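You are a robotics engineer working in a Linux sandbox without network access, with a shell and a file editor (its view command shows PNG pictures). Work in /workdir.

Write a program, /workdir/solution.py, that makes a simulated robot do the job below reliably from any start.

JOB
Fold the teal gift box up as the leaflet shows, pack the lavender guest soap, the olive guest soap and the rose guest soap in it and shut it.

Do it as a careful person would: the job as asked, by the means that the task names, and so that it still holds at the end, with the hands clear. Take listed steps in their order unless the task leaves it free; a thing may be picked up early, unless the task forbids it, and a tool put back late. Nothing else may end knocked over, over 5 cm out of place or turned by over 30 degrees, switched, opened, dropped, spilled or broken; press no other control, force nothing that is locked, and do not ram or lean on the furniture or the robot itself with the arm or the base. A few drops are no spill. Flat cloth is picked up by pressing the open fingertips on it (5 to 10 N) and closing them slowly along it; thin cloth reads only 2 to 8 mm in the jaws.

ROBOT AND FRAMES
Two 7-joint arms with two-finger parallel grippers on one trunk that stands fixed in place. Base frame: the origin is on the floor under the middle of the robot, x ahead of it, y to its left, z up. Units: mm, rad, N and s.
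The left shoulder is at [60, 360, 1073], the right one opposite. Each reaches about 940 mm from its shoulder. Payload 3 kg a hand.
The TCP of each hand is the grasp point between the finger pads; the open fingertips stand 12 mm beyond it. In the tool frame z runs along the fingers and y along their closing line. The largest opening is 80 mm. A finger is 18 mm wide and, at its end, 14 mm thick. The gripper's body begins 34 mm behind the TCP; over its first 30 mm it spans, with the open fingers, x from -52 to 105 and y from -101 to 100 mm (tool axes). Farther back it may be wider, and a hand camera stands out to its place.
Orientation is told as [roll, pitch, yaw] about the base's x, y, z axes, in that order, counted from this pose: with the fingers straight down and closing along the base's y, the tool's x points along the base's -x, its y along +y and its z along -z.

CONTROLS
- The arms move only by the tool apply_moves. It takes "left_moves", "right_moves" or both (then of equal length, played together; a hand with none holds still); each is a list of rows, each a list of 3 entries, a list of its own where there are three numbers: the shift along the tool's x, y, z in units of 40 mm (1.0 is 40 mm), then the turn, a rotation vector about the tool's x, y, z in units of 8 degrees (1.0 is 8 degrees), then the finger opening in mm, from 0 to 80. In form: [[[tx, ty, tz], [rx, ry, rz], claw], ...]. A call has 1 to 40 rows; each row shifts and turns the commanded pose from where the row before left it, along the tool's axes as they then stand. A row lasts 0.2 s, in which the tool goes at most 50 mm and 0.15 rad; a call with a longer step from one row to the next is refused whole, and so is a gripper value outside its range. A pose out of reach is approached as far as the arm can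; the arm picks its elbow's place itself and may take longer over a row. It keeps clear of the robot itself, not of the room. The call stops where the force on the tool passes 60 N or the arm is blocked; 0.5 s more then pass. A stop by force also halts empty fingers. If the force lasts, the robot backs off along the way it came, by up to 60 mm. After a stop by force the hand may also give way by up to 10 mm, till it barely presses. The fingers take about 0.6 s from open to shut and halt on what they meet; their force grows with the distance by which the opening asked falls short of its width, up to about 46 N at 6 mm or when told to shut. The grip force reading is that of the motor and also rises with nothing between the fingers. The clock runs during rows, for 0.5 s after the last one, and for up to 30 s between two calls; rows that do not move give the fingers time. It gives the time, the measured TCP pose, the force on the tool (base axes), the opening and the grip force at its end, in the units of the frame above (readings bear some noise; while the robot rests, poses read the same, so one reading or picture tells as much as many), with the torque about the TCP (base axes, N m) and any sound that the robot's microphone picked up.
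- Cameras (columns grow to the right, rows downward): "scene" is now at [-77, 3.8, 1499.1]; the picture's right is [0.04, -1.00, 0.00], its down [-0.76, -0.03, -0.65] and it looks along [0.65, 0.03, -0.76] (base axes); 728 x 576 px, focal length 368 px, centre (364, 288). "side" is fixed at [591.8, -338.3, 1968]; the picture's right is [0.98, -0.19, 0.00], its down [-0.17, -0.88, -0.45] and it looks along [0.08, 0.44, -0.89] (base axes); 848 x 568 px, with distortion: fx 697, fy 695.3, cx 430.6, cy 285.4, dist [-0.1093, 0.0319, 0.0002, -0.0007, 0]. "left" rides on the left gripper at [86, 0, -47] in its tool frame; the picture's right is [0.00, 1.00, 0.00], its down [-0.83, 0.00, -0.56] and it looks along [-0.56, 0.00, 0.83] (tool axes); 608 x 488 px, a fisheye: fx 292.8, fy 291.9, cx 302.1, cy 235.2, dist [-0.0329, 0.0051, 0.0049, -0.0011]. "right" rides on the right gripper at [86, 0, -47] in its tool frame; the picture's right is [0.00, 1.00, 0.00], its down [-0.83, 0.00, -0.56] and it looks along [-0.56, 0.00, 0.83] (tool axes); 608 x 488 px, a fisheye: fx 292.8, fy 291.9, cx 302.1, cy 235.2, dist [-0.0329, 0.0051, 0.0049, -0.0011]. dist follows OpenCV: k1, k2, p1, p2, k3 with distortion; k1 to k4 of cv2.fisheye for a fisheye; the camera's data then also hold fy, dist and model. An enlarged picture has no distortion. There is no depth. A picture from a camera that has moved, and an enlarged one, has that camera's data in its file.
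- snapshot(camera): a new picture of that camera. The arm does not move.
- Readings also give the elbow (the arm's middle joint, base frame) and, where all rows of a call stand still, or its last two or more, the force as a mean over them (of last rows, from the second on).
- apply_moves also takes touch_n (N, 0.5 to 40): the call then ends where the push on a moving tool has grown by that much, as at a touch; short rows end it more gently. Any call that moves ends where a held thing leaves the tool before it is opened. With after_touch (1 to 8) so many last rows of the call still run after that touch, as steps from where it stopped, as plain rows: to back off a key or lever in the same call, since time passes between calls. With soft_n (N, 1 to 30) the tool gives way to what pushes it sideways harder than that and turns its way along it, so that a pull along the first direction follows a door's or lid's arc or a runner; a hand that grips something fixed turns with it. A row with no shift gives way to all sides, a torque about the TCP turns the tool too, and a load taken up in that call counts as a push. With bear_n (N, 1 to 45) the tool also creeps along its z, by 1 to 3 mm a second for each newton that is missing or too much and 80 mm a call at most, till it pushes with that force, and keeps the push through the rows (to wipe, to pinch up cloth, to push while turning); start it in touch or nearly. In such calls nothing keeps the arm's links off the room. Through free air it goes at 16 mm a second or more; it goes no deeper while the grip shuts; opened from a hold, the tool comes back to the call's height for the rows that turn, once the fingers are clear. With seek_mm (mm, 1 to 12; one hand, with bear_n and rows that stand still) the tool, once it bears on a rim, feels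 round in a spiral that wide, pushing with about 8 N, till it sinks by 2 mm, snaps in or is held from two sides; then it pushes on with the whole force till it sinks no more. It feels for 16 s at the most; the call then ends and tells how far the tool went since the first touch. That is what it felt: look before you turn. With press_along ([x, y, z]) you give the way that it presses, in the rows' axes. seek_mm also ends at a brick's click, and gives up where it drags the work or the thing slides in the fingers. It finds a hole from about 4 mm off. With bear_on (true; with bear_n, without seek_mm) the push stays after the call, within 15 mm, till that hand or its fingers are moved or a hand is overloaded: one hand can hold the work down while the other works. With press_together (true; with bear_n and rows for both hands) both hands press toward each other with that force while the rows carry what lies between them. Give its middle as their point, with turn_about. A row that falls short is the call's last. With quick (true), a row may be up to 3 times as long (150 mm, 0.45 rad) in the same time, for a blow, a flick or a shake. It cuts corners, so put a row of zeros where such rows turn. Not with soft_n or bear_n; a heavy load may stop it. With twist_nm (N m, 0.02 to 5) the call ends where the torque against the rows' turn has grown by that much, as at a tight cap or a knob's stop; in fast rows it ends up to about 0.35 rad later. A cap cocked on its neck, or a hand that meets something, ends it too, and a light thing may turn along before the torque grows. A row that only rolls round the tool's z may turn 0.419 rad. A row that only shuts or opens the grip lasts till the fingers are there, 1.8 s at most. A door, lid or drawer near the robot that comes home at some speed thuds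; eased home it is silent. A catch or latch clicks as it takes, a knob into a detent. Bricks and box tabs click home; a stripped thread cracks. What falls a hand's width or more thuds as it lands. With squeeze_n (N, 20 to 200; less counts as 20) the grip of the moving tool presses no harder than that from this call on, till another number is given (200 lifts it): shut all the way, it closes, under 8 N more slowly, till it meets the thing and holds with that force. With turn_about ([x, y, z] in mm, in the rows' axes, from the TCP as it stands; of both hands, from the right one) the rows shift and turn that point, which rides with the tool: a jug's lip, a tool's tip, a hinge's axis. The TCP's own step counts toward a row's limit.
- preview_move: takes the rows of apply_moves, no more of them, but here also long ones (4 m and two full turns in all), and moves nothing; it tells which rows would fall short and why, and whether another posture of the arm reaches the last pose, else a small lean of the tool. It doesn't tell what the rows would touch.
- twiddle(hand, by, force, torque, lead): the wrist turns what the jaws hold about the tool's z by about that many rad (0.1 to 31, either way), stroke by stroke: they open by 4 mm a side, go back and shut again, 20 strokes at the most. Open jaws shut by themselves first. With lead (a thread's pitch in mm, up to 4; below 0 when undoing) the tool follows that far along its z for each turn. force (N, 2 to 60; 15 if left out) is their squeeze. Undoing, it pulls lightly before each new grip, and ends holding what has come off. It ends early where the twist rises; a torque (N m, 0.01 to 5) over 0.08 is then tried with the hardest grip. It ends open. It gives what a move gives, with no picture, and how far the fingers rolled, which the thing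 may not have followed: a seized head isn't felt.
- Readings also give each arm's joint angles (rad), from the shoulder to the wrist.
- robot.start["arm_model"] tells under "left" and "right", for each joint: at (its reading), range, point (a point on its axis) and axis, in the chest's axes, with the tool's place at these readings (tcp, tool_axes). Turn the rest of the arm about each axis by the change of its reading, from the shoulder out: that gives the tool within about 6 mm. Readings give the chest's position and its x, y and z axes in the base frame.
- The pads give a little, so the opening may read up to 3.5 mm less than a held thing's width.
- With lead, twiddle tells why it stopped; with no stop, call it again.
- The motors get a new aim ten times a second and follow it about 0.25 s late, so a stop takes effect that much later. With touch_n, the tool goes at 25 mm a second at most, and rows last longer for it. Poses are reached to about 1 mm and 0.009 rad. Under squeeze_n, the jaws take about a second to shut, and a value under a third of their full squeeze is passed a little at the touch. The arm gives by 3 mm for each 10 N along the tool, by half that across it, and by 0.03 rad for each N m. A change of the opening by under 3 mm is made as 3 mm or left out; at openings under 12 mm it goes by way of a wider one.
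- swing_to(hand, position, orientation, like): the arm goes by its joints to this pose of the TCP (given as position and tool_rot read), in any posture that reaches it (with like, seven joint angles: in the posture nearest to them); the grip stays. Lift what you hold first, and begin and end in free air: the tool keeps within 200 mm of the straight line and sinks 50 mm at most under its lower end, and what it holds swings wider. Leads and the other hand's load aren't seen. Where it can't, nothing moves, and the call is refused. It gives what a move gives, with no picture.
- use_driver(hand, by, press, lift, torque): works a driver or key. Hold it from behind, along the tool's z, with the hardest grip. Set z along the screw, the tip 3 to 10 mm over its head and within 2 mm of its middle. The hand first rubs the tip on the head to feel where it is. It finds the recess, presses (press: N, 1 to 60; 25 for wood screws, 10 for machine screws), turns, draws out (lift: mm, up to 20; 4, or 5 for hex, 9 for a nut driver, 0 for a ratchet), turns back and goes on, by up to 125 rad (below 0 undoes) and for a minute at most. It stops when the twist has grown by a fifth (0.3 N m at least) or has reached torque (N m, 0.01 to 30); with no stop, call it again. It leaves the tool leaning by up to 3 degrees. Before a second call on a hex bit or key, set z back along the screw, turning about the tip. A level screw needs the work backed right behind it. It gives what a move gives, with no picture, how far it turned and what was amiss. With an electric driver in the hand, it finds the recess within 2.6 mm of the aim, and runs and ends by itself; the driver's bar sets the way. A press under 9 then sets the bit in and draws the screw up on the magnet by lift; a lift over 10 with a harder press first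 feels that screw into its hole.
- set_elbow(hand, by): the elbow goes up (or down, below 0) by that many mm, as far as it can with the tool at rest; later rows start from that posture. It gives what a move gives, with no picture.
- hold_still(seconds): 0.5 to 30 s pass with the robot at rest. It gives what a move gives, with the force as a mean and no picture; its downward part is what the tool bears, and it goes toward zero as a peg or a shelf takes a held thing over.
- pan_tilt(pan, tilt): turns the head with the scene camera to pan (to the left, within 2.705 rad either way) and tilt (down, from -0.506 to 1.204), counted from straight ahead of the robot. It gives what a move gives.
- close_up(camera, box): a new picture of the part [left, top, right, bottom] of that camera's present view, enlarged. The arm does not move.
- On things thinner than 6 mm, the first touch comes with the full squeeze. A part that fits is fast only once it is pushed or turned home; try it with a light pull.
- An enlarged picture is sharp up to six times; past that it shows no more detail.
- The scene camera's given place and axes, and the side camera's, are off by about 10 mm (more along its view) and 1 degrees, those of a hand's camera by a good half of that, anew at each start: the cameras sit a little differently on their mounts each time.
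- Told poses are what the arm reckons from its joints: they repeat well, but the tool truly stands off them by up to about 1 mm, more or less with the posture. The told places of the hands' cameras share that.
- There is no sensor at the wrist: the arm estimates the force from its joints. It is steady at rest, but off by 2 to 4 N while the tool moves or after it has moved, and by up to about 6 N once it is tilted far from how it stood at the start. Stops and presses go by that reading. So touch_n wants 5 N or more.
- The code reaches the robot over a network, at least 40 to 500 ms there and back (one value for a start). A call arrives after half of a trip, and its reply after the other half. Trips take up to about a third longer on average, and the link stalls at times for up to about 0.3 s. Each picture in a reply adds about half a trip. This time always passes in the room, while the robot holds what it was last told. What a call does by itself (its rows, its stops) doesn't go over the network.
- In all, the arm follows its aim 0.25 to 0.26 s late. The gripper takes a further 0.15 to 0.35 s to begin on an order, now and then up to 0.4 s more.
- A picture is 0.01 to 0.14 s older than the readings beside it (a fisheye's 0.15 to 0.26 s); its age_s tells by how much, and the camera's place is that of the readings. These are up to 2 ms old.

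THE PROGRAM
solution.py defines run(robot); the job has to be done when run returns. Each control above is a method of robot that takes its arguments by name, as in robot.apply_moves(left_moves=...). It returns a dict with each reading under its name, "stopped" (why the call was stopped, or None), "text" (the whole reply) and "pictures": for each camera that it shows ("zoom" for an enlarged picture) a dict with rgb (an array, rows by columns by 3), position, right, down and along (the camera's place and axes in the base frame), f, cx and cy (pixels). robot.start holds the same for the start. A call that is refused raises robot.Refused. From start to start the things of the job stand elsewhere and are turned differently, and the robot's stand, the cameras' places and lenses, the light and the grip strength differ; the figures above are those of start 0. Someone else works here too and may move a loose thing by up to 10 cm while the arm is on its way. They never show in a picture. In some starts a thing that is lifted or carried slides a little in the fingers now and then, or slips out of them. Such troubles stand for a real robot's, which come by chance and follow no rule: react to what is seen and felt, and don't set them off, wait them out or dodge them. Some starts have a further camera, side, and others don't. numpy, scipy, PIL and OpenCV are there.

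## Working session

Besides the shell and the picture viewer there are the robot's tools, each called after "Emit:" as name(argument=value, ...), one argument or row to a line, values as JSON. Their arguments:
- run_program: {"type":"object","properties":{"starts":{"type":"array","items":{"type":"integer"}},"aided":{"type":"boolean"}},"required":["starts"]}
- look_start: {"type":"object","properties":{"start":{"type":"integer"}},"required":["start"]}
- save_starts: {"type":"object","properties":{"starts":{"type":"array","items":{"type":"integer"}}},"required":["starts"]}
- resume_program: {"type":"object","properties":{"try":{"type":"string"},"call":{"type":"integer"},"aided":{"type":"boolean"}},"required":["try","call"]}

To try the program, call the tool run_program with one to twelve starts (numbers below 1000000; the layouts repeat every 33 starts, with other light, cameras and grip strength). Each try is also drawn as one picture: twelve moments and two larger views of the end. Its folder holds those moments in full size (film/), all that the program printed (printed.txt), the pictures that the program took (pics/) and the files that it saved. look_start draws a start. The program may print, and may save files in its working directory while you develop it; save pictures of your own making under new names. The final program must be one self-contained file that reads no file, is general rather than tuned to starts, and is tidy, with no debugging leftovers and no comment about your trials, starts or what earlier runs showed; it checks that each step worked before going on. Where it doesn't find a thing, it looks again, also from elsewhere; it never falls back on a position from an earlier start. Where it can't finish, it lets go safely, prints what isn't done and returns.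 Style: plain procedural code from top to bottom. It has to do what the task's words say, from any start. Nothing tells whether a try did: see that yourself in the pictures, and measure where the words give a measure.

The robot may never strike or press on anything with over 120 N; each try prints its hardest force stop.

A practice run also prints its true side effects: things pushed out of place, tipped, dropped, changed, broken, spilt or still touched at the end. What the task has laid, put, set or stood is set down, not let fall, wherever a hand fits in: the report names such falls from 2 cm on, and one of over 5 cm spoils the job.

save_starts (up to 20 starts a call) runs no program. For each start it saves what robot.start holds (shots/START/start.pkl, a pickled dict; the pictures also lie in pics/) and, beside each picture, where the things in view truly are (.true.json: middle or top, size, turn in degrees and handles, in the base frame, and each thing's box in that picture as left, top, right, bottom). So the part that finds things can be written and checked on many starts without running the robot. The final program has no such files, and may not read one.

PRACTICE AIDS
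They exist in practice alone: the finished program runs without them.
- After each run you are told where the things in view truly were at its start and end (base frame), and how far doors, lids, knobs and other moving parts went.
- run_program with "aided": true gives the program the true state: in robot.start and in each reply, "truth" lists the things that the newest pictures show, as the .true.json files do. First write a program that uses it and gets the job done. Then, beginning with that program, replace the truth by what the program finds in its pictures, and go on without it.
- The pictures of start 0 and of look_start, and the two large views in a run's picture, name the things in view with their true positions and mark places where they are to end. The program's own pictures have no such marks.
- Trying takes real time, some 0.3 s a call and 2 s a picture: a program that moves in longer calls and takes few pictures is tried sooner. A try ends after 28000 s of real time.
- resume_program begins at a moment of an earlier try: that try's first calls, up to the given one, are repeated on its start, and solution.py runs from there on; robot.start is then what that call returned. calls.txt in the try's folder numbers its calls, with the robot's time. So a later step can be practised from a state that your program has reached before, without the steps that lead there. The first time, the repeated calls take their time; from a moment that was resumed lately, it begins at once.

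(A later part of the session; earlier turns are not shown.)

Emit:
run_program(
  starts=[660,661,662,663,664,665,666,667,668,669,670,671],
)

```text
start 660: the program ran to its end; ended at 1060 s after 508 calls; force stops 0; side effects: none; picture: runs/074_start660/film.png
truly, at the start (base frame, mm): teal gift box middle [627.0, 318.0, 744.0], turned -25.0 degrees; lavender guest soap middle [842.0, -42.0, 763.0], turned 80.0 degrees; teal gift box inside top [628.0, 320.0, 746.0], turned -25.0 degrees; olive guest soap middle [772.0, -26.0, 763.0], turned 77.0 degrees; rose guest soap middle [702.0, -10.0, 763.0], turned 74.0 degrees; teal gift box left side middle [518.0, 370.0, 744.0], turned to 0.0 degrees (shut 90.0, open 0.0); teal gift box left back ear middle [555.0, 447.0, 744.0], turned to 0.0 degrees (shut 90.0, open 0.0); teal gift box left front ear middle [480.0, 291.0, 744.0], turned to -0.0 degrees (shut 90.0, open 0.0); teal gift box back wall middle [664.0, 396.0, 744.0], turned to -0.0 degrees (shut 90.0, open 0.0); teal gift box front wall middle [590.0, 241.0, 744.0], turned to -0.0 degrees (shut 90.0, open 0.0); teal gift box wall top middle [578.0, 216.0, 744.0], turned to -0.0 degrees (shut 90.0, open 0.0); teal gift box left lid wing middle [600.0, 518.0, 744.0], turned to 0.0 degrees (shut 90.0, open 0.0); teal gift box inner wall middle [567.0, 192.0, 744.0], turned to -0.0 degrees (shut 90.0, open 0.0); teal gift box lid middle [698.0, 469.0, 744.0], turned to -0.0 degrees (shut 90.0, open 0.0); teal gift box right side middle [736.0, 267.0, 744.0], turned to 0.0 degrees (shut 90.0, open 0.0); teal gift box right back ear middle [772.0, 344.0, 744.0], turned to 0.0 degrees (shut 90.0, open 0.0)
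truly, at the end (base frame, mm): teal gift box middle [581.0, 142.0, 744.0], turned 4.0 degrees; lavender guest soap middle [622.0, 154.0, 756.0], turned -88.0 degrees; teal gift box inside top [581.0, 144.0, 746.0], turned 4.0 degrees; olive guest soap middle [579.0, 151.0, 756.0], turned 93.0 degrees; rose guest soap middle [538.0, 150.0, 756.0], turned -88.0 degrees; teal gift box left back ear middle [508.0, 196.0, 768.0], turned to 89.5 degrees (shut 90.0, open 0.0); hand towel middle [774.0, -368.0, 1175.0], its own corners [[656.0, -394.0, 1047.0], [892.0, -356.0, 1049.0], [885.0, -334.0, 1057.0], [657.0, -382.0, 1059.0]], 6% lying open
truly, parts that move: teal gift box left side turns from 90 (shut) to 0 (open) degrees: 0 at the start, 0 to 133.9 on the way, 89.8 at the end; teal gift box left back ear turns from 90 (shut) to 0 (open) degrees: 0 at the start, 0 to 149.6 on the way, 89.5 at the end; teal gift box left front ear turns from 90 (shut) to 0 (open) degrees: -0 at the start, -0 to 129.1 on the way, 89.6 at the end; teal gift box back wall turns from 90 (shut) to 0 (open) degrees: -0 at the start, -0.6 to 90.6 on the way, 87.6 at the end; teal gift box front wall turns from 90 (shut) to 0 (open) degrees: -0 at the start, -0.3 to 93.1 on the way, 89.4 at the end; teal gift box wall top turns from 90 (shut) to 0 (open) degrees: -0 at the start, -1.1 to 98 on the way, 90.7 at the end; teal gift box left lid wing turns from 90 (shut) to 0 (open) degrees: 0 at the start, 0 to 171.7 on the way, 99.7 at the end; teal gift box inner wall turns from 90 (shut) to 0 (open) degrees: -0 at the start, -0.7 to 108.4 on the way, 88.4 at the end
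The box is folded, packed and shut.

start 661: the program ran to its end; ended at 64 s after 45 calls; force stops 0; side effects: none; picture: runs/074_start661/film.png
truly, at the start (base frame, mm): teal gift box middle [531.0, 290.0, 748.0], turned -78.0 degrees; lavender guest soap middle [476.0, -48.0, 767.0], turned -125.0 degrees; teal gift box inside top [532.0, 291.0, 749.0], turned -78.0 degrees; olive guest soap middle [533.0, -92.0, 767.0], turned -128.0 degrees; rose guest soap middle [589.0, -136.0, 767.0], turned -131.0 degrees; soap drying board middle [533.0, -92.0, 751.0], turned -128.0 degrees; hand towel middle [634.0, -366.0, 1179.0], its own corners [[516.0, -393.0, 1051.0], [751.0, -354.0, 1053.0], [745.0, -332.0, 1061.0], [517.0, -382.0, 1062.0]], 6% lying open; teal gift box front wall middle [447.0, 272.0, 748.0], turned to -0.0 degrees (shut 90.0, open 0.0); teal gift box wall top middle [420.0, 266.0, 748.0], turned to -0.0 degrees (shut 90.0, open 0.0); teal gift box left front ear middle [419.0, 389.0, 748.0], turned to -0.0 degrees (shut 90.0, open 0.0); teal gift box inner wall middle [394.0, 260.0, 748.0], turned to -0.0 degrees (shut 90.0, open 0.0); teal gift box left side middle [505.0, 408.0, 748.0], turned to 0.0 degrees (shut 90.0, open 0.0); teal gift box back wall middle [614.0, 309.0, 748.0], turned to -0.0 degrees (shut 90.0, open 0.0); teal gift box right front ear middle [471.0, 154.0, 748.0], turned to -0.0 degrees (shut 90.0, open 0.0); teal gift box left back ear middle [588.0, 426.0, 748.0], turned to 0.0 degrees (shut 90.0, open 0.0); teal gift box right side middle [556.0, 172.0, 748.0], turned to 0.0 degrees (shut 90.0, open 0.0)
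truly, at the end (base frame, mm): teal gift box middle [531.0, 290.0, 748.0], turned -78.0 degrees; lavender guest soap middle [476.0, -48.0, 767.0], turned -125.0 degrees; teal gift box inside top [533.0, 290.0, 749.0], turned -78.0 degrees; olive guest soap middle [533.0, -92.0, 767.0], turned -128.0 degrees; rose guest soap middle [589.0, -136.0, 767.0], turned -131.0 degrees; hand towel middle [634.0, -366.0, 1179.0], its own corners [[516.0, -393.0, 1051.0], [751.0, -354.0, 1053.0], [745.0, -332.0, 1061.0], [517.0, -382.0, 1062.0]], 6% lying open; teal gift box left front ear middle [420.0, 389.0, 748.0], turned to -0.0 degrees (shut 90.0, open 0.0); teal gift box left side middle [505.0, 408.0, 748.0], turned to 0.0 degrees (shut 90.0, open 0.0); teal gift box inner wall middle [394.0, 260.0, 748.0], turned to -0.0 degrees (shut 90.0, open 0.0); teal gift box wall top middle [421.0, 266.0, 748.0], turned to -0.0 degrees (shut 90.0, open 0.0); teal gift box front wall middle [447.0, 272.0, 748.0], turned to 0.0 degrees (shut 90.0, open 0.0); teal gift box left back ear middle [589.0, 426.0, 748.0], turned to 0.0 degrees (shut 90.0, open 0.0); teal gift box back wall middle [615.0, 308.0, 748.0], turned to -0.0 degrees (shut 90.0, open 0.0); soap drying board middle [533.0, -92.0, 751.0], turned -128.0 degrees; small yellow t-shirt middle [600.0, 723.0, 776.0], its own corners (two of the hem, then the upper outer ends) [[550.0, 697.0, 748.0], [550.0, 761.0, 748.0], [563.0, 813.0, 747.0], [647.0, 715.0, 747.0]], the middle of its top edge [578.0, 771.0, 779.0], 21% lying open
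truly, parts that move: teal gift box front wall turns from 90 (shut) to 0 (open) degrees: -0 at the start, -0 to -0 on the way, 0 at the end; teal gift box wall top turns from 90 (shut) to 0 (open) degrees: -0 at the start, -0 to -0 on the way, -0 at the end; teal gift box left front ear turns from 90 (shut) to 0 (open) degrees: -0 at the start, -0 to -0 on the way, -0 at the end; teal gift box inner wall turns from 90 (shut) to 0 (open) degrees: -0 at the start, -0 to -0 on the way, -0 at the end; teal gift box left side turns from 90 (shut) to 0 (open) degrees: 0 at the start, 0 to 0 on the way, 0 at the end; teal gift box back wall turns from 90 (shut) to 0 (open) degrees: -0 at the start, -0 to -0 on the way, -0 at the end; teal gift box right front ear turns from 90 (shut) to 0 (open) degrees: -0 at the start, -0 to -0 on the way, 0 at the end; teal gift box left back ear turns from 90 (shut) to 0 (open) degrees: 0 at the start, 0 to 0 on the way, 0 at the end
place_blank: the flat box is not where both hands reach it
place_blank: the flat box is not where both hands reach it
place_blank: the flat box is not where both hands reach it
place_blank: the flat box is not where both hands reach it
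Not done: bringing the box within reach, folding the left side, folding the right side, folding the left ears, folding the right ears, rolling the front wall, turning the box, folding the back wall, laying the lid on the table, folding a wing, folding a wing, folding the flap, standing the box on its floor, firming the tabs, packing the lavender soap, packing the olive soap, packing the rose soap, checking that all soaps are in, shutting the lid

start 662: the program ran to its end; ended at 1176 s after 553 calls; force stops 0; side effects: none; picture: runs/074_start662/film.png
truly, at the start (base frame, mm): teal gift box middle [520.0, 352.0, 737.0], turned 23.0 degrees; lavender guest soap middle [825.0, 20.0, 756.0], turned 83.0 degrees; teal gift box inside top [519.0, 354.0, 738.0], turned 23.0 degrees; olive guest soap middle [755.0, 32.0, 756.0], turned 80.0 degrees; rose guest soap middle [684.0, 44.0, 756.0], turned 77.0 degrees; teal gift box back wall middle [486.0, 431.0, 737.0], turned to -0.0 degrees (shut 90.0, open 0.0); teal gift box lid middle [454.0, 505.0, 737.0], turned to -0.0 degrees (shut 90.0, open 0.0); teal gift box left back ear middle [375.0, 383.0, 737.0], turned to 0.0 degrees (shut 90.0, open 0.0); teal gift box left lid wing middle [352.0, 464.0, 737.0], turned to 0.0 degrees (shut 90.0, open 0.0); teal gift box right back ear middle [597.0, 478.0, 737.0], turned to 0.0 degrees (shut 90.0, open 0.0); teal gift box right lid wing middle [554.0, 551.0, 737.0], turned to 0.0 degrees (shut 90.0, open 0.0); teal gift box lid flap middle [424.0, 575.0, 737.0], turned to 0.0 degrees (shut 90.0, open 0.0); soap drying board middle [755.0, 32.0, 740.0], turned 80.0 degrees; teal gift box left side middle [409.0, 305.0, 737.0], turned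 to 0.0 degrees (shut 90.0, open 0.0); teal gift box right side middle [631.0, 400.0, 737.0], turned to 0.0 degrees (shut 90.0, open 0.0); teal gift box front wall middle [553.0, 273.0, 737.0], turned to -0.0 degrees (shut 90.0, open 0.0)
truly, at the end (base frame, mm): teal gift box middle [511.0, 175.0, 737.0], turned 14.0 degrees; lavender guest soap middle [546.0, 193.0, 749.0], turned -72.0 degrees; teal gift box inside top [510.0, 176.0, 738.0], turned 14.0 degrees; olive guest soap middle [503.0, 181.0, 749.0], turned 103.0 degrees; rose guest soap middle [463.0, 170.0, 749.0], turned 103.0 degrees; hand towel middle [694.0, -288.0, 1168.0], its own corners [[577.0, -320.0, 1040.0], [810.0, -271.0, 1042.0], [803.0, -249.0, 1050.0], [577.0, -309.0, 1051.0]], 6% lying open; teal gift box left back ear middle [429.0, 214.0, 761.0], turned to 89.5 degrees (shut 90.0, open 0.0); teal gift box back wall middle [495.0, 235.0, 761.0], turned to 87.6 degrees (shut 90.0, open 0.0); teal gift box right back ear middle [564.0, 248.0, 761.0], turned to 89.5 degrees (shut 90.0, open 0.0); teal gift box lid middle [509.0, 181.0, 782.0], turned to 95.1 degrees (shut 90.0, open 0.0); teal gift box left lid wing middle [423.0, 157.0, 765.0], turned to 97.7 degrees (shut 90.0, open 0.0)
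truly, parts that move: teal gift box back wall turns from 90 (shut) to 0 (open) degrees: -0 at the start, -0.5 to 90.5 on the way, 87.6 at the end; teal gift box lid turns from 90 (shut) to 0 (open) degrees: -0 at the start, -0.5 to 95.1 on the way, 95.1 at the end; teal gift box left back ear turns from 90 (shut) to 0 (open) degrees: 0 at the start, 0 to 149.8 on the way, 89.5 at the end; teal gift box left lid wing turns from 90 (shut) to 0 (open) degrees: 0 at the start, 0 to 169 on the way, 97.7 at the end; teal gift box right back ear turns from 90 (shut) to 0 (open) degrees: 0 at the start, 0 to 149.9 on the way, 89.5 at the end; teal gift box right lid wing turns from 90 (shut) to 0 (open) degrees: 0 at the start, 0 to 170.5 on the way, 98.5 at the end; teal gift box lid flap turns from 90 (shut) to 0 (open) degrees: 0 at the start, 0 to 115.6 on the way, 84.5 at the end; teal gift box left side turns from 90 (shut) to 0 (open) degrees: 0 at the start, 0 to 133.2 on the way, 89.7 at the end
The box is folded, packed and shut.

start 663: the program ran to its end; ended at 1124 s after 460 calls; force stops 0; side effects: none; picture: runs/074_start663/film.png
truly, at the start (base frame, mm): teal gift box middle [502.0, -53.0, 750.0], turned -85.0 degrees; lavender guest soap middle [590.0, -342.0, 769.0], turned 93.0 degrees; teal gift box inside top [504.0, -53.0, 751.0], turned -85.0 degrees; olive guest soap middle [518.0, -342.0, 769.0], turned 90.0 degrees; rose guest soap middle [446.0, -341.0, 769.0], turned 87.0 degrees; hand towel middle [385.0, -671.0, 1181.0], its own corners [[267.0, -643.0, 1053.0], [496.0, -711.0, 1055.0], [500.0, -688.0, 1063.0], [273.0, -633.0, 1064.0]], 6% lying open; teal gift box left side middle [492.0, 68.0, 750.0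], turned to 0.0 degrees (shut 90.0, open 0.0); teal gift box left front ear middle [405.0, 60.0, 750.0], turned to -0.0 degrees (shut 90.0, open 0.0); teal gift box left back ear middle [577.0, 74.0, 750.0], turned to 0.0 degrees (shut 90.0, open 0.0); teal gift box front wall middle [417.0, -60.0, 750.0], turned to -0.0 degrees (shut 90.0, open 0.0); teal gift box back wall middle [588.0, -46.0, 750.0], turned to -0.0 degrees (shut 90.0, open 0.0); teal gift box wall top middle [389.0, -62.0, 750.0], turned to -0.0 degrees (shut 90.0, open 0.0); teal gift box inner wall middle [363.0, -64.0, 750.0], turned to -0.0 degrees (shut 90.0, open 0.0); teal gift box left lid wing middle [662.0, 70.0, 750.0], turned to 0.0 degrees (shut 90.0, open 0.0); teal gift box lid middle [668.0, -39.0, 750.0], turned to -0.0 degrees (shut 90.0, open 0.0); soap drying board middle [518.0, -342.0, 753.0], turned 90.0 degrees
truly, at the end (base frame, mm): teal gift box middle [547.0, -72.0, 750.0], turned -6.0 degrees; lavender guest soap middle [589.0, -69.0, 762.0], turned 83.0 degrees; teal gift box inside top [547.0, -70.0, 751.0], turned -6.0 degrees; olive guest soap middle [545.0, -63.0, 762.0], turned 82.0 degrees; rose guest soap middle [504.0, -58.0, 762.0], turned 82.0 degrees; teal gift box left front ear middle [474.0, -122.0, 774.0], turned to 89.6 degrees (shut 90.0, open 0.0); teal gift box wall top middle [541.0, -130.0, 798.0], turned to 91.1 degrees (shut 90.0, open 0.0); hand towel middle [385.0, -671.0, 1181.0], its own corners [[267.0, -643.0, 1053.0], [496.0, -711.0, 1055.0], [500.0, -688.0, 1063.0], [273.0, -633.0, 1064.0]], 6% lying open; soap drying board middle [518.0, -342.0, 753.0], turned 90.0 degrees; teal gift box left side middle [451.0, -61.0, 774.0],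 turned to 89.7 degrees (shut 90.0, open 0.0); teal gift box front wall middle [540.0, -133.0, 774.0], turned to 89.4 degrees (shut 90.0, open 0.0); teal gift box left lid wing middle [459.0, -57.0, 777.0], turned to 99.4 degrees (shut 90.0, open 0.0); teal gift box inner wall middle [541.0, -126.0, 774.0], turned to 88.0 degrees (shut 90.0, open 0.0); teal gift box lid flap middle [542.0, -122.0, 772.0], turned to 84.2 degrees (shut 90.0, open 0.0); teal gift box lid middle [548.0, -65.0, 795.0], turned to 95.4 degrees (shut 90.0, open 0.0); teal gift box right front ear middle [608.0, -137.0, 774.0], turned to 89.6 degrees (shut 90.0, open 0.0)
truly, parts that move: teal gift box left side turns from 90 (shut) to 0 (open) degrees: 0 at the start, 0 to 133.4 on the way, 89.7 at the end; teal gift box left front ear turns from 90 (shut) to 0 (open) degrees: -0 at the start, -0 to 129.9 on the way, 89.6 at the end; teal gift box left back ear turns from 90 (shut) to 0 (open) degrees: 0 at the start, 0 to 149.3 on the way, 89.5 at the end; teal gift box front wall turns from 90 (shut) to 0 (open) degrees: -0 at the start, -0 to 94.7 on the way, 89.4 at the end; teal gift box back wall turns from 90 (shut) to 0 (open) degrees: -0 at the start, -0.5 to 90.5 on the way, 87.6 at the end; teal gift box wall top turns from 90 (shut) to 0 (open) degrees: -0 at the start, -0 to 97.7 on the way, 91.1 at the end; teal gift box inner wall turns from 90 (shut) to 0 (open) degrees: -0 at the start, -0 to 112 on the way, 88 at the end; teal gift box left lid wing turns from 90 (shut) to 0 (open) degrees: 0 at the start, 0 to 170.3 on the way, 99.4 at the end
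The box is folded, packed and shut.

start 664: the program ran to its end; ended at 1081 s after 517 calls; force stops 0; side effects: none; picture: runs/074_start664/film.png
truly, at the start (base frame, mm): teal gift box middle [683.0, 279.0, 736.0], turned -175.0 degrees; lavender guest soap middle [886.0, -60.0, 755.0], turned 107.0 degrees; teal gift box inside top [683.0, 277.0, 738.0], turned -175.0 degrees; olive guest soap middle [816.0, -77.0, 755.0], turned 104.0 degrees; rose guest soap middle [746.0, -95.0, 755.0], turned 101.0 degrees; hand towel middle [776.0, -370.0, 1168.0], its own corners [[658.0, -398.0, 1040.0], [893.0, -356.0, 1041.0], [886.0, -334.0, 1050.0], [659.0, -386.0, 1051.0]], 6% lying open; teal gift box right front ear middle [555.0, 355.0, 736.0], turned to -0.0 degrees (shut 90.0, open 0.0); teal gift box right side middle [563.0, 268.0, 736.0], turned to 0.0 degrees (shut 90.0, open 0.0); teal gift box right back ear middle [571.0, 183.0, 736.0], turned to 0.0 degrees (shut 90.0, open 0.0); teal gift box front wall middle [675.0, 364.0, 736.0], turned to -0.0 degrees (shut 90.0, open 0.0); teal gift box wall top middle [673.0, 391.0, 736.0], turned to -0.0 degrees (shut 90.0, open 0.0); teal gift box inner wall middle [670.0, 418.0, 736.0], turned to -0.0 degrees (shut 90.0, open 0.0); teal gift box right lid wing middle [589.0, 100.0, 736.0], turned to 0.0 degrees (shut 90.0, open 0.0); soap drying board middle [816.0, -77.0, 740.0], turned 104.0 degrees; teal gift box back wall middle [691.0, 193.0, 736.0], turned to -0.0 degrees (shut 90.0, open 0.0); teal gift box lid flap middle [705.0, 37.0, 736.0], turned to 0.0 degrees (shut 90.0, open 0.0)
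truly, at the end (base frame, mm): teal gift box middle [610.0, 79.0, 736.0], turned 5.0 degrees; lavender guest soap middle [654.0, 91.0, 748.0], turned -85.0 degrees; teal gift box inside top [610.0, 81.0, 738.0], turned 5.0 degrees; olive guest soap middle [616.0, 89.0, 748.0], turned 95.0 degrees; rose guest soap middle [574.0, 85.0, 748.0], turned 95.0 degrees; hand towel middle [776.0, -370.0, 1168.0], its own corners [[658.0, -398.0, 1040.0], [893.0, -356.0, 1041.0], [886.0, -334.0, 1050.0], [659.0, -386.0, 1051.0]], 6% lying open
truly, parts that move: teal gift box right front ear turns from 90 (shut) to 0 (open) degrees: -0 at the start, -0 to 131.7 on the way, 89.6 at the end; teal gift box right side turns from 90 (shut) to 0 (open) degrees: 0 at the start, 0 to 133.6 on the way, 89.4 at the end; teal gift box right back ear turns from 90 (shut) to 0 (open) degrees: 0 at the start, 0 to 149.8 on the way, 89.5 at the end; teal gift box front wall turns from 90 (shut) to 0 (open) degrees: -0 at the start, -0 to 94.1 on the way, 89.4 at the end; teal gift box wall top turns from 90 (shut) to 0 (open) degrees: -0 at the start, -0 to 88 on the way, 87.8 at the end; teal gift box inner wall turns from 90 (shut) to 0 (open) degrees: -0 at the start, -0.1 to 115 on the way, 91.4 at the end; teal gift box right lid wing turns from 90 (shut) to 0 (open) degrees: 0 at the start, 0 to 170.9 on the way, 97.1 at the end; teal gift box back wall turns from 90 (shut) to 0 (open) degrees: -0 at the start, -0.6 to 90.5 on the way, 88.7 at the end
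The box is folded, packed and shut.

start 665: the program ran to its end; ended at 1142 s after 535 calls; force stops 0; side effects: none; picture: runs/074_start665/film.png
truly, at the start (base frame, mm): teal gift box middle [680.0, -30.0, 742.0], turned 20.0 degrees; lavender guest soap middle [507.0, -253.0, 761.0], turned -102.0 degrees; teal gift box inside top [680.0, -28.0, 743.0], turned 20.0 degrees; olive guest soap middle [576.0, -271.0, 761.0], turned -105.0 degrees; rose guest soap middle [646.0, -290.0, 761.0], turned -108.0 degrees; hand towel middle [551.0, -582.0, 1173.0], its own corners [[431.0, -563.0, 1045.0], [665.0, -613.0, 1047.0], [667.0, -590.0, 1055.0], [437.0, -553.0, 1056.0]], 6% lying open; soap drying board middle [576.0, -271.0, 745.0], turned -105.0 degrees; teal gift box lid middle [624.0, 127.0, 742.0], turned to -0.0 degrees (shut 90.0, open 0.0); teal gift box back wall middle [651.0, 51.0, 742.0], turned to -0.0 degrees (shut 90.0, open 0.0); teal gift box right lid wing middle [726.0, 167.0, 742.0], turned to 0.0 degrees (shut 90.0, open 0.0); teal gift box right back ear middle [765.0, 92.0, 742.0], turned to 0.0 degrees (shut 90.0, open 0.0); teal gift box lid flap middle [598.0, 198.0, 742.0], turned to 0.0 degrees (shut 90.0, open 0.0); teal gift box left lid wing middle [520.0, 92.0, 742.0], turned to 0.0 degrees (shut 90.0, open 0.0); teal gift box right side middle [794.0, 11.0, 742.0], turned to 0.0 degrees (shut 90.0, open 0.0); teal gift box left back ear middle [538.0, 10.0, 742.0], turned to 0.0 degrees (shut 90.0, open 0.0); teal gift box left front ear middle [597.0, -153.0, 742.0], turned to -0.0 degrees (shut 90.0, open 0.0)
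truly, at the end (base frame, mm): teal gift box middle [617.0, -5.0, 742.0], turned -5.0 degrees; lavender guest soap middle [660.0, -1.0, 754.0], turned -95.0 degrees; teal gift box inside top [617.0, -4.0, 743.0], turned -5.0 degrees; olive guest soap middle [618.0, 3.0, 754.0], turned -96.0 degrees; rose guest soap middle [577.0, 6.0, 754.0], turned -95.0 degrees; hand towel middle [551.0, -582.0, 1173.0], its own corners [[431.0, -563.0, 1045.0], [665.0, -613.0, 1047.0], [667.0, -590.0, 1055.0], [437.0, -553.0, 1056.0]], 6% lying open; soap drying board middle [576.0, -271.0, 745.0], turned -105.0 degrees
truly, parts that move: teal gift box lid turns from 90 (shut) to 0 (open) degrees: -0 at the start, -0.7 to 95.3 on the way, 95.3 at the end; teal gift box back wall turns from 90 (shut) to 0 (open) degrees: -0 at the start, -0.5 to 90.5 on the way, 87.6 at the end; teal gift box right lid wing turns from 90 (shut) to 0 (open) degrees: 0 at the start, 0 to 168.6 on the way, 97.6 at the end; teal gift box right back ear turns from 90 (shut) to 0 (open) degrees: 0 at the start, 0 to 149.2 on the way, 89.5 at the end; teal gift box lid flap turns from 90 (shut) to 0 (open) degrees: 0 at the start, 0 to 115.2 on the way, 84.4 at the end; teal gift box left lid wing turns from 90 (shut) to 0 (open) degrees: 0 at the start, -0.3 to 169.5 on the way, 98.1 at the end; teal gift box right side turns from 90 (shut) to 0 (open) degrees: 0 at the start, 0 to 133 on the way, 89.7 at the end; teal gift box left back ear turns from 90 (shut) to 0 (open) degrees: 0 at the start, 0 to 148.6 on the way, 89.5 at the end
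The box is folded, packed and shut.

start 666: the program ran to its end; ended at 1207 s after 588 calls; force stops 0; side effects: none; picture: runs/074_start666/film.png
truly, at the start (base frame, mm): teal gift box middle [673.0, 318.0, 746.0], turned -162.0 degrees; lavender guest soap middle [673.0, -58.0, 765.0], turned -85.0 degrees; teal gift box inside top [673.0, 316.0, 747.0], turned -162.0 degrees; olive guest soap middle [745.0, -55.0, 765.0], turned -88.0 degrees; rose guest soap middle [817.0, -52.0, 765.0], turned -91.0 degrees; hand towel middle [774.0, -334.0, 1177.0], its own corners [[656.0, -360.0, 1049.0], [891.0, -322.0, 1051.0], [885.0, -300.0, 1059.0], [657.0, -348.0, 1060.0]], 6% lying open; teal gift box right front ear middle [531.0, 364.0, 746.0], turned to -0.0 degrees (shut 90.0, open 0.0); teal gift box right side middle [558.0, 281.0, 746.0], turned to 0.0 degrees (shut 90.0, open 0.0); teal gift box front wall middle [646.0, 399.0, 746.0], turned to -0.0 degrees (shut 90.0, open 0.0); teal gift box wall top middle [638.0, 426.0, 746.0], turned to -0.0 degrees (shut 90.0, open 0.0); soap drying board middle [745.0, -55.0, 749.0], turned -88.0 degrees; teal gift box right back ear middle [585.0, 200.0, 746.0], turned to 0.0 degrees (shut 90.0, open 0.0); teal gift box inner wall middle [630.0, 451.0, 746.0], turned to -0.0 degrees (shut 90.0, open 0.0); teal gift box back wall middle [699.0, 236.0, 746.0], turned to -0.0 degrees (shut 90.0, open 0.0); teal gift box right lid wing middle [621.0, 123.0, 746.0], turned to 0.0 degrees (shut 90.0, open 0.0); teal gift box lid flap middle [748.0, 87.0, 746.0], turned to 0.0 degrees (shut 90.0, open 0.0)
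truly, at the end (base frame, mm): teal gift box middle [579.0, 166.0, 746.0], turned 9.0 degrees; lavender guest soap middle [619.0, 180.0, 758.0], turned -82.0 degrees; teal gift box inside top [579.0, 168.0, 747.0], turned 9.0 degrees; olive guest soap middle [575.0, 173.0, 758.0], turned -81.0 degrees; rose guest soap middle [533.0, 168.0, 758.0], turned 98.0 degrees; teal gift box left back ear middle [501.0, 213.0, 770.0], turned to 89.4 degrees (shut 90.0, open 0.0); hand towel middle [774.0, -334.0, 1177.0], its own corners [[656.0, -360.0, 1049.0], [891.0, -322.0, 1051.0], [885.0, -300.0, 1059.0], [657.0, -348.0, 1060.0]], 6% lying open; teal gift box back wall middle [570.0, 228.0, 770.0], turned to 87.6 degrees (shut 90.0, open 0.0)
truly, parts that move: teal gift box right front ear turns from 90 (shut) to 0 (open) degrees: -0 at the start, -0 to 129 on the way, 89.6 at the end; teal gift box right side turns from 90 (shut) to 0 (open) degrees: 0 at the start, 0 to 131.9 on the way, 89.7 at the end; teal gift box front wall turns from 90 (shut) to 0 (open) degrees: -0 at the start, -0 to 90.6 on the way, 89.4 at the end; teal gift box wall top turns from 90 (shut) to 0 (open) degrees: -0 at the start, -1 to 98.1 on the way, 91 at the end; teal gift box right back ear turns from 90 (shut) to 0 (open) degrees: 0 at the start, 0 to 150.5 on the way, 89.5 at the end; teal gift box inner wall turns from 90 (shut) to 0 (open) degrees: -0 at the start, -1.1 to 111.5 on the way, 88.2 at the end; teal gift box back wall turns from 90 (shut) to 0 (open) degrees: -0 at the start, -0.5 to 90.5 on the way, 87.6 at the end; teal gift box right lid wing turns from 90 (shut) to 0 (open) degrees: 0 at the start, 0 to 169.8 on the way, 96.6 at the end
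The box is folded, packed and shut.

start 667: the program ran to its end; ended at 1181 s after 569 calls; force stops 0; side effects: none; picture: runs/074_start667/film.png
truly, at the start (base frame, mm): teal gift box middle [696.0, 344.0, 750.0], turned 43.0 degrees; lavender guest soap middle [761.0, -45.0, 769.0], turned 19.0 degrees; teal gift box inside top [695.0, 345.0, 751.0], turned 43.0 degrees; olive guest soap middle [741.0, 24.0, 769.0], turned 16.0 degrees; rose guest soap middle [721.0, 94.0, 769.0], turned 13.0 degrees; teal gift box left lid wing middle [501.0, 392.0, 750.0], turned to 0.0 degrees (shut 90.0, open 0.0); teal gift box left back ear middle [550.0, 323.0, 750.0], turned to 0.0 degrees (shut 90.0, open 0.0); teal gift box lid middle [582.0, 465.0, 750.0], turned to -0.0 degrees (shut 90.0, open 0.0); teal gift box lid flap middle [530.0, 520.0, 750.0], turned to 0.0 degrees (shut 90.0, open 0.0); teal gift box left side middle [609.0, 261.0, 750.0], turned to 0.0 degrees (shut 90.0, open 0.0); teal gift box back wall middle [637.0, 406.0, 750.0], turned to -0.0 degrees (shut 90.0, open 0.0); hand towel middle [709.0, -305.0, 1181.0], its own corners [[589.0, -321.0, 1053.0], [828.0, -304.0, 1055.0], [823.0, -281.0, 1063.0], [591.0, -309.0, 1064.0]], 6% lying open; soap drying board middle [741.0, 24.0, 753.0], turned 16.0 degrees; teal gift box left front ear middle [669.0, 198.0, 750.0], turned to -0.0 degrees (shut 90.0, open 0.0); teal gift box right lid wing middle [660.0, 542.0, 750.0], turned to 0.0 degrees (shut 90.0, open 0.0); teal gift box right back ear middle [725.0, 489.0, 750.0], turned to 0.0 degrees (shut 90.0, open 0.0)
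truly, at the end (base frame, mm): teal gift box middle [561.0, 193.0, 750.0], turned 5.0 degrees; lavender guest soap middle [601.0, 205.0, 762.0], turned -86.0 degrees; teal gift box inside top [561.0, 195.0, 751.0], turned 5.0 degrees; olive guest soap middle [559.0, 202.0, 762.0], turned 95.0 degrees; rose guest soap middle [517.0, 199.0, 762.0], turned 94.0 degrees; hand towel middle [709.0, -305.0, 1181.0], its own corners [[589.0, -321.0, 1053.0], [828.0, -304.0, 1055.0], [823.0, -281.0, 1063.0], [591.0, -309.0, 1064.0]], 6% lying open; teal gift box left back ear middle [487.0, 246.0, 774.0], turned to 89.5 degrees (shut 90.0, open 0.0); teal gift box back wall middle [556.0, 256.0, 774.0], turned to 87.6 degrees (shut 90.0, open 0.0); teal gift box left lid wing middle [471.0, 191.0, 777.0], turned to 99.5 degrees (shut 90.0, open 0.0); teal gift box left side middle [464.0, 185.0, 774.0], turned to 89.8 degrees (shut 90.0, open 0.0); teal gift box lid middle [560.0, 200.0, 795.0], turned to 95.5 degrees (shut 90.0, open 0.0)
truly, parts that move: teal gift box left lid wing turns from 90 (shut) to 0 (open) degrees: 0 at the start, 0 to 170.7 on the way, 99.5 at the end; teal gift box left back ear turns from 90 (shut) to 0 (open) degrees: 0 at the start, 0 to 148.8 on the way, 89.5 at the end; teal gift box lid turns from 90 (shut) to 0 (open) degrees: -0 at the start, -0.4 to 95.5 on the way, 95.5 at the end; teal gift box lid flap turns from 90 (shut) to 0 (open) degrees: 0 at the start, 0 to 114.4 on the way, 84.1 at the end; teal gift box left side turns from 90 (shut) to 0 (open) degrees: 0 at the start, 0 to 134 on the way, 89.8 at the end; teal gift box back wall turns from 90 (shut) to 0 (open) degrees: -0 at the start, -0.5 to 90.5 on the way, 87.6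 at the end; teal gift box left front ear turns from 90 (shut) to 0 (open) degrees: -0 at the start, -0 to 128.3 on the way, 89.6 at the end; teal gift box right lid wing turns from 90 (shut) to 0 (open) degrees: 0 at the start, 0 to 171.3 on the way, 97.6 at the end
The box is folded, packed and shut.

start 668: the program ran to its end; ended at 1278 s after 615 calls; force stops 0; side effects: none; picture: runs/074_start668/film.png
truly, at the start (base frame, mm): teal gift box middle [684.0, 201.0, 751.0], turned -4.0 degrees; lavender guest soap middle [682.0, -241.0, 770.0], turned -3.0 degrees; teal gift box inside top [684.0, 203.0, 752.0], turned -4.0 degrees; olive guest soap middle [689.0, -169.0, 770.0], turned -6.0 degrees; rose guest soap middle [696.0, -97.0, 770.0], turned -9.0 degrees; teal gift box left side middle [563.0, 210.0, 751.0], turned to 0.0 degrees (shut 90.0, open 0.0); teal gift box left back ear middle [570.0, 295.0, 751.0], turned to 0.0 degrees (shut 90.0, open 0.0); teal gift box left front ear middle [557.0, 123.0, 751.0], turned to -0.0 degrees (shut 90.0, open 0.0); soap drying board middle [689.0, -169.0, 754.0], turned -6.0 degrees; teal gift box left lid wing middle [587.0, 378.0, 751.0], turned to 0.0 degrees (shut 90.0, open 0.0); teal gift box back wall middle [690.0, 287.0, 751.0], turned to -0.0 degrees (shut 90.0, open 0.0); teal gift box front wall middle [677.0, 116.0, 751.0], turned to -0.0 degrees (shut 90.0, open 0.0); teal gift box wall top middle [675.0, 89.0, 751.0], turned to -0.0 degrees (shut 90.0, open 0.0); teal gift box lid middle [696.0, 367.0, 751.0], turned to -0.0 degrees (shut 90.0, open 0.0); teal gift box inner wall middle [673.0, 62.0, 751.0], turned to -0.0 degrees (shut 90.0, open 0.0);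 hand towel middle [762.0, -480.0, 1182.0], its own corners [[641.0, -494.0, 1054.0], [880.0, -480.0, 1056.0], [875.0, -457.0, 1064.0], [643.0, -483.0, 1065.0]], 6% lying open
truly, at the end (base frame, mm): teal gift box middle [611.0, 118.0, 751.0], turned 4.0 degrees; lavender guest soap middle [651.0, 129.0, 763.0], turned -86.0 degrees; teal gift box inside top [611.0, 120.0, 752.0], turned 4.0 degrees; olive guest soap middle [608.0, 126.0, 763.0], turned -86.0 degrees; rose guest soap middle [564.0, 123.0, 763.0], turned -87.0 degrees
truly, parts that move: teal gift box left side turns from 90 (shut) to 0 (open) degrees: 0 at the start, 0 to 134.5 on the way, 89.8 at the end; teal gift box left back ear turns from 90 (shut) to 0 (open) degrees: 0 at the start, -0.6 to 149.2 on the way, 89.6 at the end; teal gift box left front ear turns from 90 (shut) to 0 (open) degrees: -0 at the start, -0.6 to 129.6 on the way, 89.6 at the end; teal gift box left lid wing turns from 90 (shut) to 0 (open) degrees: 0 at the start, 0 to 170.6 on the way, 98.9 at the end; teal gift box back wall turns from 90 (shut) to 0 (open) degrees: -0 at the start, -0.5 to 90.5 on the way, 87.6 at the end; teal gift box front wall turns from 90 (shut) to 0 (open) degrees: -0 at the start, -0.2 to 90.5 on the way, 89.4 at the end; teal gift box wall top turns from 90 (shut) to 0 (open) degrees: -0 at the start, -1 to 98 on the way, 88.8 at the end; teal gift box lid turns from 90 (shut) to 0 (open) degrees: -0 at the start, -0.3 to 95.4 on the way, 95.4 at the end
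The box is folded, packed and shut.

start 669: the program ran to its end; ended at 1136 s after 536 calls; force stops 0; side effects: none; picture: runs/074_start669/film.png
truly, at the start (base frame, mm): teal gift box middle [604.0, 285.0, 736.0], turned 6.0 degrees; lavender guest soap middle [695.0, 26.0, 755.0], turned 136.0 degrees; teal gift box inside top [604.0, 287.0, 738.0], turned 6.0 degrees; olive guest soap middle [643.0, -23.0, 755.0], turned 133.0 degrees; rose guest soap middle [590.0, -72.0, 755.0], turned 130.0 degrees; soap drying board middle [643.0, -23.0, 740.0], turned 133.0 degrees; hand towel middle [580.0, -400.0, 1167.0], its own corners [[459.0, -406.0, 1039.0], [698.0, -408.0, 1041.0], [695.0, -385.0, 1049.0], [462.0, -395.0, 1051.0]], 6% lying open; teal gift box left side middle [484.0, 273.0, 736.0], turned to 0.0 degrees (shut 90.0, open 0.0); teal gift box left back ear middle [476.0, 358.0, 736.0], turned to 0.0 degrees (shut 90.0, open 0.0); teal gift box left front ear middle [493.0, 186.0, 736.0], turned to -0.0 degrees (shut 90.0, open 0.0); teal gift box back wall middle [596.0, 370.0, 736.0], turned to -0.0 degrees (shut 90.0, open 0.0); teal gift box left lid wing middle [478.0, 442.0, 736.0], turned to 0.0 degrees (shut 90.0, open 0.0); teal gift box front wall middle [613.0, 200.0, 736.0], turned to -0.0 degrees (shut 90.0, open 0.0); teal gift box wall top middle [615.0, 172.0, 736.0], turned to -0.0 degrees (shut 90.0, open 0.0); teal gift box lid middle [588.0, 450.0, 736.0], turned to -0.0 degrees (shut 90.0, open 0.0); teal gift box inner wall middle [618.0, 146.0, 736.0], turned to -0.0 degrees (shut 90.0, open 0.0)
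truly, at the end (base frame, mm): teal gift box middle [500.0, 185.0, 736.0], turned 0.0 degrees; lavender guest soap middle [541.0, 191.0, 748.0], turned 90.0 degrees; teal gift box inside top [500.0, 186.0, 738.0], turned 0.0 degrees; olive guest soap middle [499.0, 191.0, 748.0], turned 90.0 degrees; rose guest soap middle [457.0, 192.0, 748.0], turned 89.0 degrees; hand towel middle [580.0, -400.0, 1167.0], its own corners [[459.0, -406.0, 1039.0], [698.0, -408.0, 1041.0], [695.0, -385.0, 1049.0], [462.0, -395.0, 1051.0]], 6% lying open; teal gift box left back ear middle [431.0, 243.0, 760.0], turned to 89.5 degrees (shut 90.0, open 0.0); teal gift box back wall middle [500.0, 247.0, 760.0], turned to 87.6 degrees (shut 90.0, open 0.0); teal gift box left lid wing middle [411.0, 190.0, 764.0], turned to 99.9 degrees (shut 90.0, open 0.0); teal gift box left side middle [404.0, 185.0, 760.0], turned to 89.8 degrees (shut 90.0, open 0.0); teal gift box lid middle [500.0, 192.0, 781.0], turned to 95.5 degrees (shut 90.0, open 0.0); teal gift box right back ear middle [570.0, 243.0, 760.0], turned to 89.5 degrees (shut 90.0, open 0.0)
truly, parts that move: teal gift box left side turns from 90 (shut) to 0 (open) degrees: 0 at the start, 0 to 131.9 on the way, 89.8 at the end; teal gift box left back ear turns from 90 (shut) to 0 (open) degrees: 0 at the start, 0 to 148.2 on the way, 89.5 at the end; teal gift box left front ear turns from 90 (shut) to 0 (open) degrees: -0 at the start, -0 to 129.9 on the way, 89.6 at the end; teal gift box back wall turns from 90 (shut) to 0 (open) degrees: -0 at the start, -0.5 to 90.5 on the way, 87.6 at the end; teal gift box left lid wing turns from 90 (shut) to 0 (open) degrees: 0 at the start, 0 to 171.3 on the way, 99.9 at the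 end; teal gift box front wall turns from 90 (shut) to 0 (open) degrees: -0 at the start, -0 to 94.8 on the way, 89.4 at the end; teal gift box wall top turns from 90 (shut) to 0 (open) degrees: -0 at the start, -0.5 to 97.8 on the way, 90.4 at the end; teal gift box lid turns from 90 (shut) to 0 (open) degrees: -0 at the start, -0.3 to 95.5 on the way, 95.5 at the end
The box is folded, packed and shut.

start 670: the program ran to its end; ended at 1129 s after 525 calls; force stops 0; side effects: none; picture: runs/074_start670/film.png
truly, at the start (base frame, mm): teal gift box middle [583.0, 199.0, 743.0], turned -33.0 degrees; lavender guest soap middle [587.0, -118.0, 762.0], turned 143.0 degrees; teal gift box inside top [584.0, 200.0, 744.0], turned -33.0 degrees; olive guest soap middle [540.0, -173.0, 762.0], turned 140.0 degrees; rose guest soap middle [494.0, -228.0, 762.0], turned 137.0 degrees; soap drying board middle [540.0, -173.0, 746.0], turned 140.0 degrees; teal gift box left back ear middle [530.0, 336.0, 743.0], turned to 0.0 degrees (shut 90.0, open 0.0); teal gift box back wall middle [630.0, 270.0, 743.0], turned to -0.0 degrees (shut 90.0, open 0.0); teal gift box left lid wing middle [585.0, 400.0, 743.0], turned to 0.0 degrees (shut 90.0, open 0.0); hand towel middle [605.0, -461.0, 1174.0], its own corners [[485.0, -479.0, 1046.0], [723.0, -458.0, 1048.0], [718.0, -435.0, 1056.0], [487.0, -468.0, 1057.0]], 6% lying open; teal gift box lid middle [675.0, 337.0, 743.0], turned to -0.0 degrees (shut 90.0, open 0.0); teal gift box left side middle [482.0, 265.0, 743.0], turned to 0.0 degrees (shut 90.0, open 0.0); teal gift box lid flap middle [717.0, 401.0, 743.0], turned to 0.0 degrees (shut 90.0, open 0.0); teal gift box right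 lid wing middle [768.0, 279.0, 743.0], turned to 0.0 degrees (shut 90.0, open 0.0); teal gift box right back ear middle [731.0, 203.0, 743.0], turned to 0.0 degrees (shut 90.0, open 0.0); teal gift box left front ear middle [434.0, 192.0, 743.0], turned to -0.0 degrees (shut 90.0, open 0.0)
truly, at the end (base frame, mm): teal gift box middle [492.0, 223.0, 743.0], turned 25.0 degrees; lavender guest soap middle [526.0, 245.0, 755.0], turned 115.0 degrees; teal gift box inside top [492.0, 225.0, 744.0], turned 25.0 degrees; olive guest soap middle [488.0, 228.0, 755.0], turned 114.0 degrees; rose guest soap middle [451.0, 211.0, 755.0], turned 114.0 degrees; hand towel middle [605.0, -461.0, 1174.0], its own corners [[485.0, -479.0, 1046.0], [723.0, -458.0, 1048.0], [718.0, -435.0, 1056.0], [487.0, -468.0, 1057.0]], 6% lying open; teal gift box back wall middle [466.0, 280.0, 767.0], turned to 87.6 degrees (shut 90.0, open 0.0); teal gift box left back ear middle [405.0, 247.0, 767.0], turned to 89.4 degrees (shut 90.0, open 0.0); teal gift box right back ear middle [531.0, 306.0, 767.0], turned to 89.4 degrees (shut 90.0, open 0.0); teal gift box lid middle [490.0, 230.0, 787.0], turned to 95.7 degrees (shut 90.0, open 0.0); teal gift box left lid wing middle [409.0, 190.0, 770.0], turned to 98.6 degrees (shut 90.0, open 0.0); teal gift box left side middle [405.0, 183.0, 767.0], turned to 89.8 degrees (shut 90.0, open 0.0); teal gift box right lid wing middle [571.0, 266.0, 770.0], turned to 99.1 degrees (shut 90.0, open 0.0); soap drying board middle [540.0, -173.0, 746.0], turned 140.0 degrees; teal gift box right side middle [580.0, 264.0, 767.0], turned to 89.8 degrees (shut 90.0, open 0.0); teal gift box wall top middle [517.0, 170.0, 791.0], turned to 90.6 degrees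 (shut 90.0, open 0.0)
truly, parts that move: teal gift box left back ear turns from 90 (shut) to 0 (open) degrees: 0 at the start, 0 to 148.7 on the way, 89.4 at the end; teal gift box back wall turns from 90 (shut) to 0 (open) degrees: -0 at the start, -0.6 to 90.5 on the way, 87.6 at the end; teal gift box left lid wing turns from 90 (shut) to 0 (open) degrees: 0 at the start, 0 to 169.1 on the way, 98.6 at the end; teal gift box lid turns from 90 (shut) to 0 (open) degrees: -0 at the start, -0.5 to 95.7 on the way, 95.7 at the end; teal gift box left side turns from 90 (shut) to 0 (open) degrees: 0 at the start, 0 to 134.1 on the way, 89.8 at the end; teal gift box lid flap turns from 90 (shut) to 0 (open) degrees: 0 at the start, 0 to 115.8 on the way, 83.9 at the end; teal gift box right lid wing turns from 90 (shut) to 0 (open) degrees: 0 at the start, 0 to 170.2 on the way, 99.1 at the end; teal gift box right back ear turns from 90 (shut) to 0 (open) degrees: 0 at the start, -1.8 to 152.2 on the way, 89.4 at the end
pack_soap: the lavender soap was not set down in the box
The box is folded, packed and shut.

start 671: the program ran to its end; ended at 1116 s after 545 calls; force stops 0; side effects: none; picture: runs/074_start671/film.png
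truly, at the start (base frame, mm): teal gift box middle [645.0, 329.0, 739.0], turned 47.0 degrees; lavender guest soap middle [659.0, -68.0, 758.0], turned -55.0 degrees; teal gift box inside top [643.0, 330.0, 741.0], turned 47.0 degrees; olive guest soap middle [720.0, -30.0, 758.0], turned -58.0 degrees; rose guest soap middle [781.0, 9.0, 758.0], turned -61.0 degrees; teal gift box back wall middle [582.0, 387.0, 739.0], turned to -0.0 degrees (shut 90.0, open 0.0); teal gift box lid middle [522.0, 441.0, 739.0], turned to -0.0 degrees (shut 90.0, open 0.0); teal gift box left back ear middle [500.0, 298.0, 739.0], turned to 0.0 degrees (shut 90.0, open 0.0); teal gift box left lid wing middle [446.0, 363.0, 739.0], turned to 0.0 degrees (shut 90.0, open 0.0); teal gift box lid flap middle [467.0, 493.0, 739.0], turned to 0.0 degrees (shut 90.0, open 0.0); teal gift box left side middle [563.0, 240.0, 739.0], turned to 0.0 degrees (shut 90.0, open 0.0); teal gift box right lid wing middle [595.0, 524.0, 739.0], turned to 0.0 degrees (shut 90.0, open 0.0); teal gift box right back ear middle [664.0, 475.0, 739.0], turned to 0.0 degrees (shut 90.0, open 0.0); teal gift box right side middle [726.0, 417.0, 739.0], turned to 0.0 degrees (shut 90.0, open 0.0); hand towel middle [687.0, -355.0, 1171.0], its own corners [[568.0, -373.0, 1043.0], [805.0, -351.0, 1044.0], [800.0, -328.0, 1053.0], [569.0, -362.0, 1054.0]], 6% lying open; teal gift box front wall middle [708.0, 270.0, 739.0], turned to -0.0 degrees (shut 90.0, open 0.0)
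truly, at the end (base frame, mm): teal gift box middle [550.0, 135.0, 739.0], turned 4.0 degrees; lavender guest soap middle [591.0, 145.0, 751.0], turned -86.0 degrees; teal gift box inside top [550.0, 136.0, 741.0], turned 4.0 degrees; olive guest soap middle [548.0, 140.0, 751.0], turned -87.0 degrees; rose guest soap middle [505.0, 138.0, 751.0], turned 94.0 degrees; hand towel middle [687.0, -355.0, 1171.0], its own corners [[568.0, -373.0, 1043.0], [805.0, -351.0, 1044.0], [800.0, -328.0, 1053.0], [569.0, -362.0, 1054.0]], 6% lying open; teal gift box left back ear middle [477.0, 188.0, 763.0], turned to 89.5 degrees (shut 90.0, open 0.0)
truly, parts that move: teal gift box back wall turns from 90 (shut) to 0 (open) degrees: -0 at the start, -0.5 to 90.5 on the way, 87.6 at the end; teal gift box lid turns from 90 (shut) to 0 (open) degrees: -0 at the start, -0.5 to 95.7 on the way, 95.7 at the end; teal gift box left back ear turns from 90 (shut) to 0 (open) degrees: 0 at the start, 0 to 149.5 on the way, 89.5 at the end; teal gift box left lid wing turns from 90 (shut) to 0 (open) degrees: 0 at the start, 0 to 171.8 on the way, 99.9 at the end; teal gift box lid flap turns from 90 (shut) to 0 (open) degrees: 0 at the start, 0 to 114.4 on the way, 83.9 at the end; teal gift box left side turns from 90 (shut) to 0 (open) degrees: 0 at the start, 0 to 133 on the way, 89.8 at the end; teal gift box right lid wing turns from 90 (shut) to 0 (open) degrees: 0 at the start, 0 to 171.4 on the way, 98.4 at the end; teal gift box right back ear turns from 90 (shut) to 0 (open) degrees: 0 at the start, 0 to 150.1 on the way, 89.5 at the end
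The box is folded, packed and shut.
```

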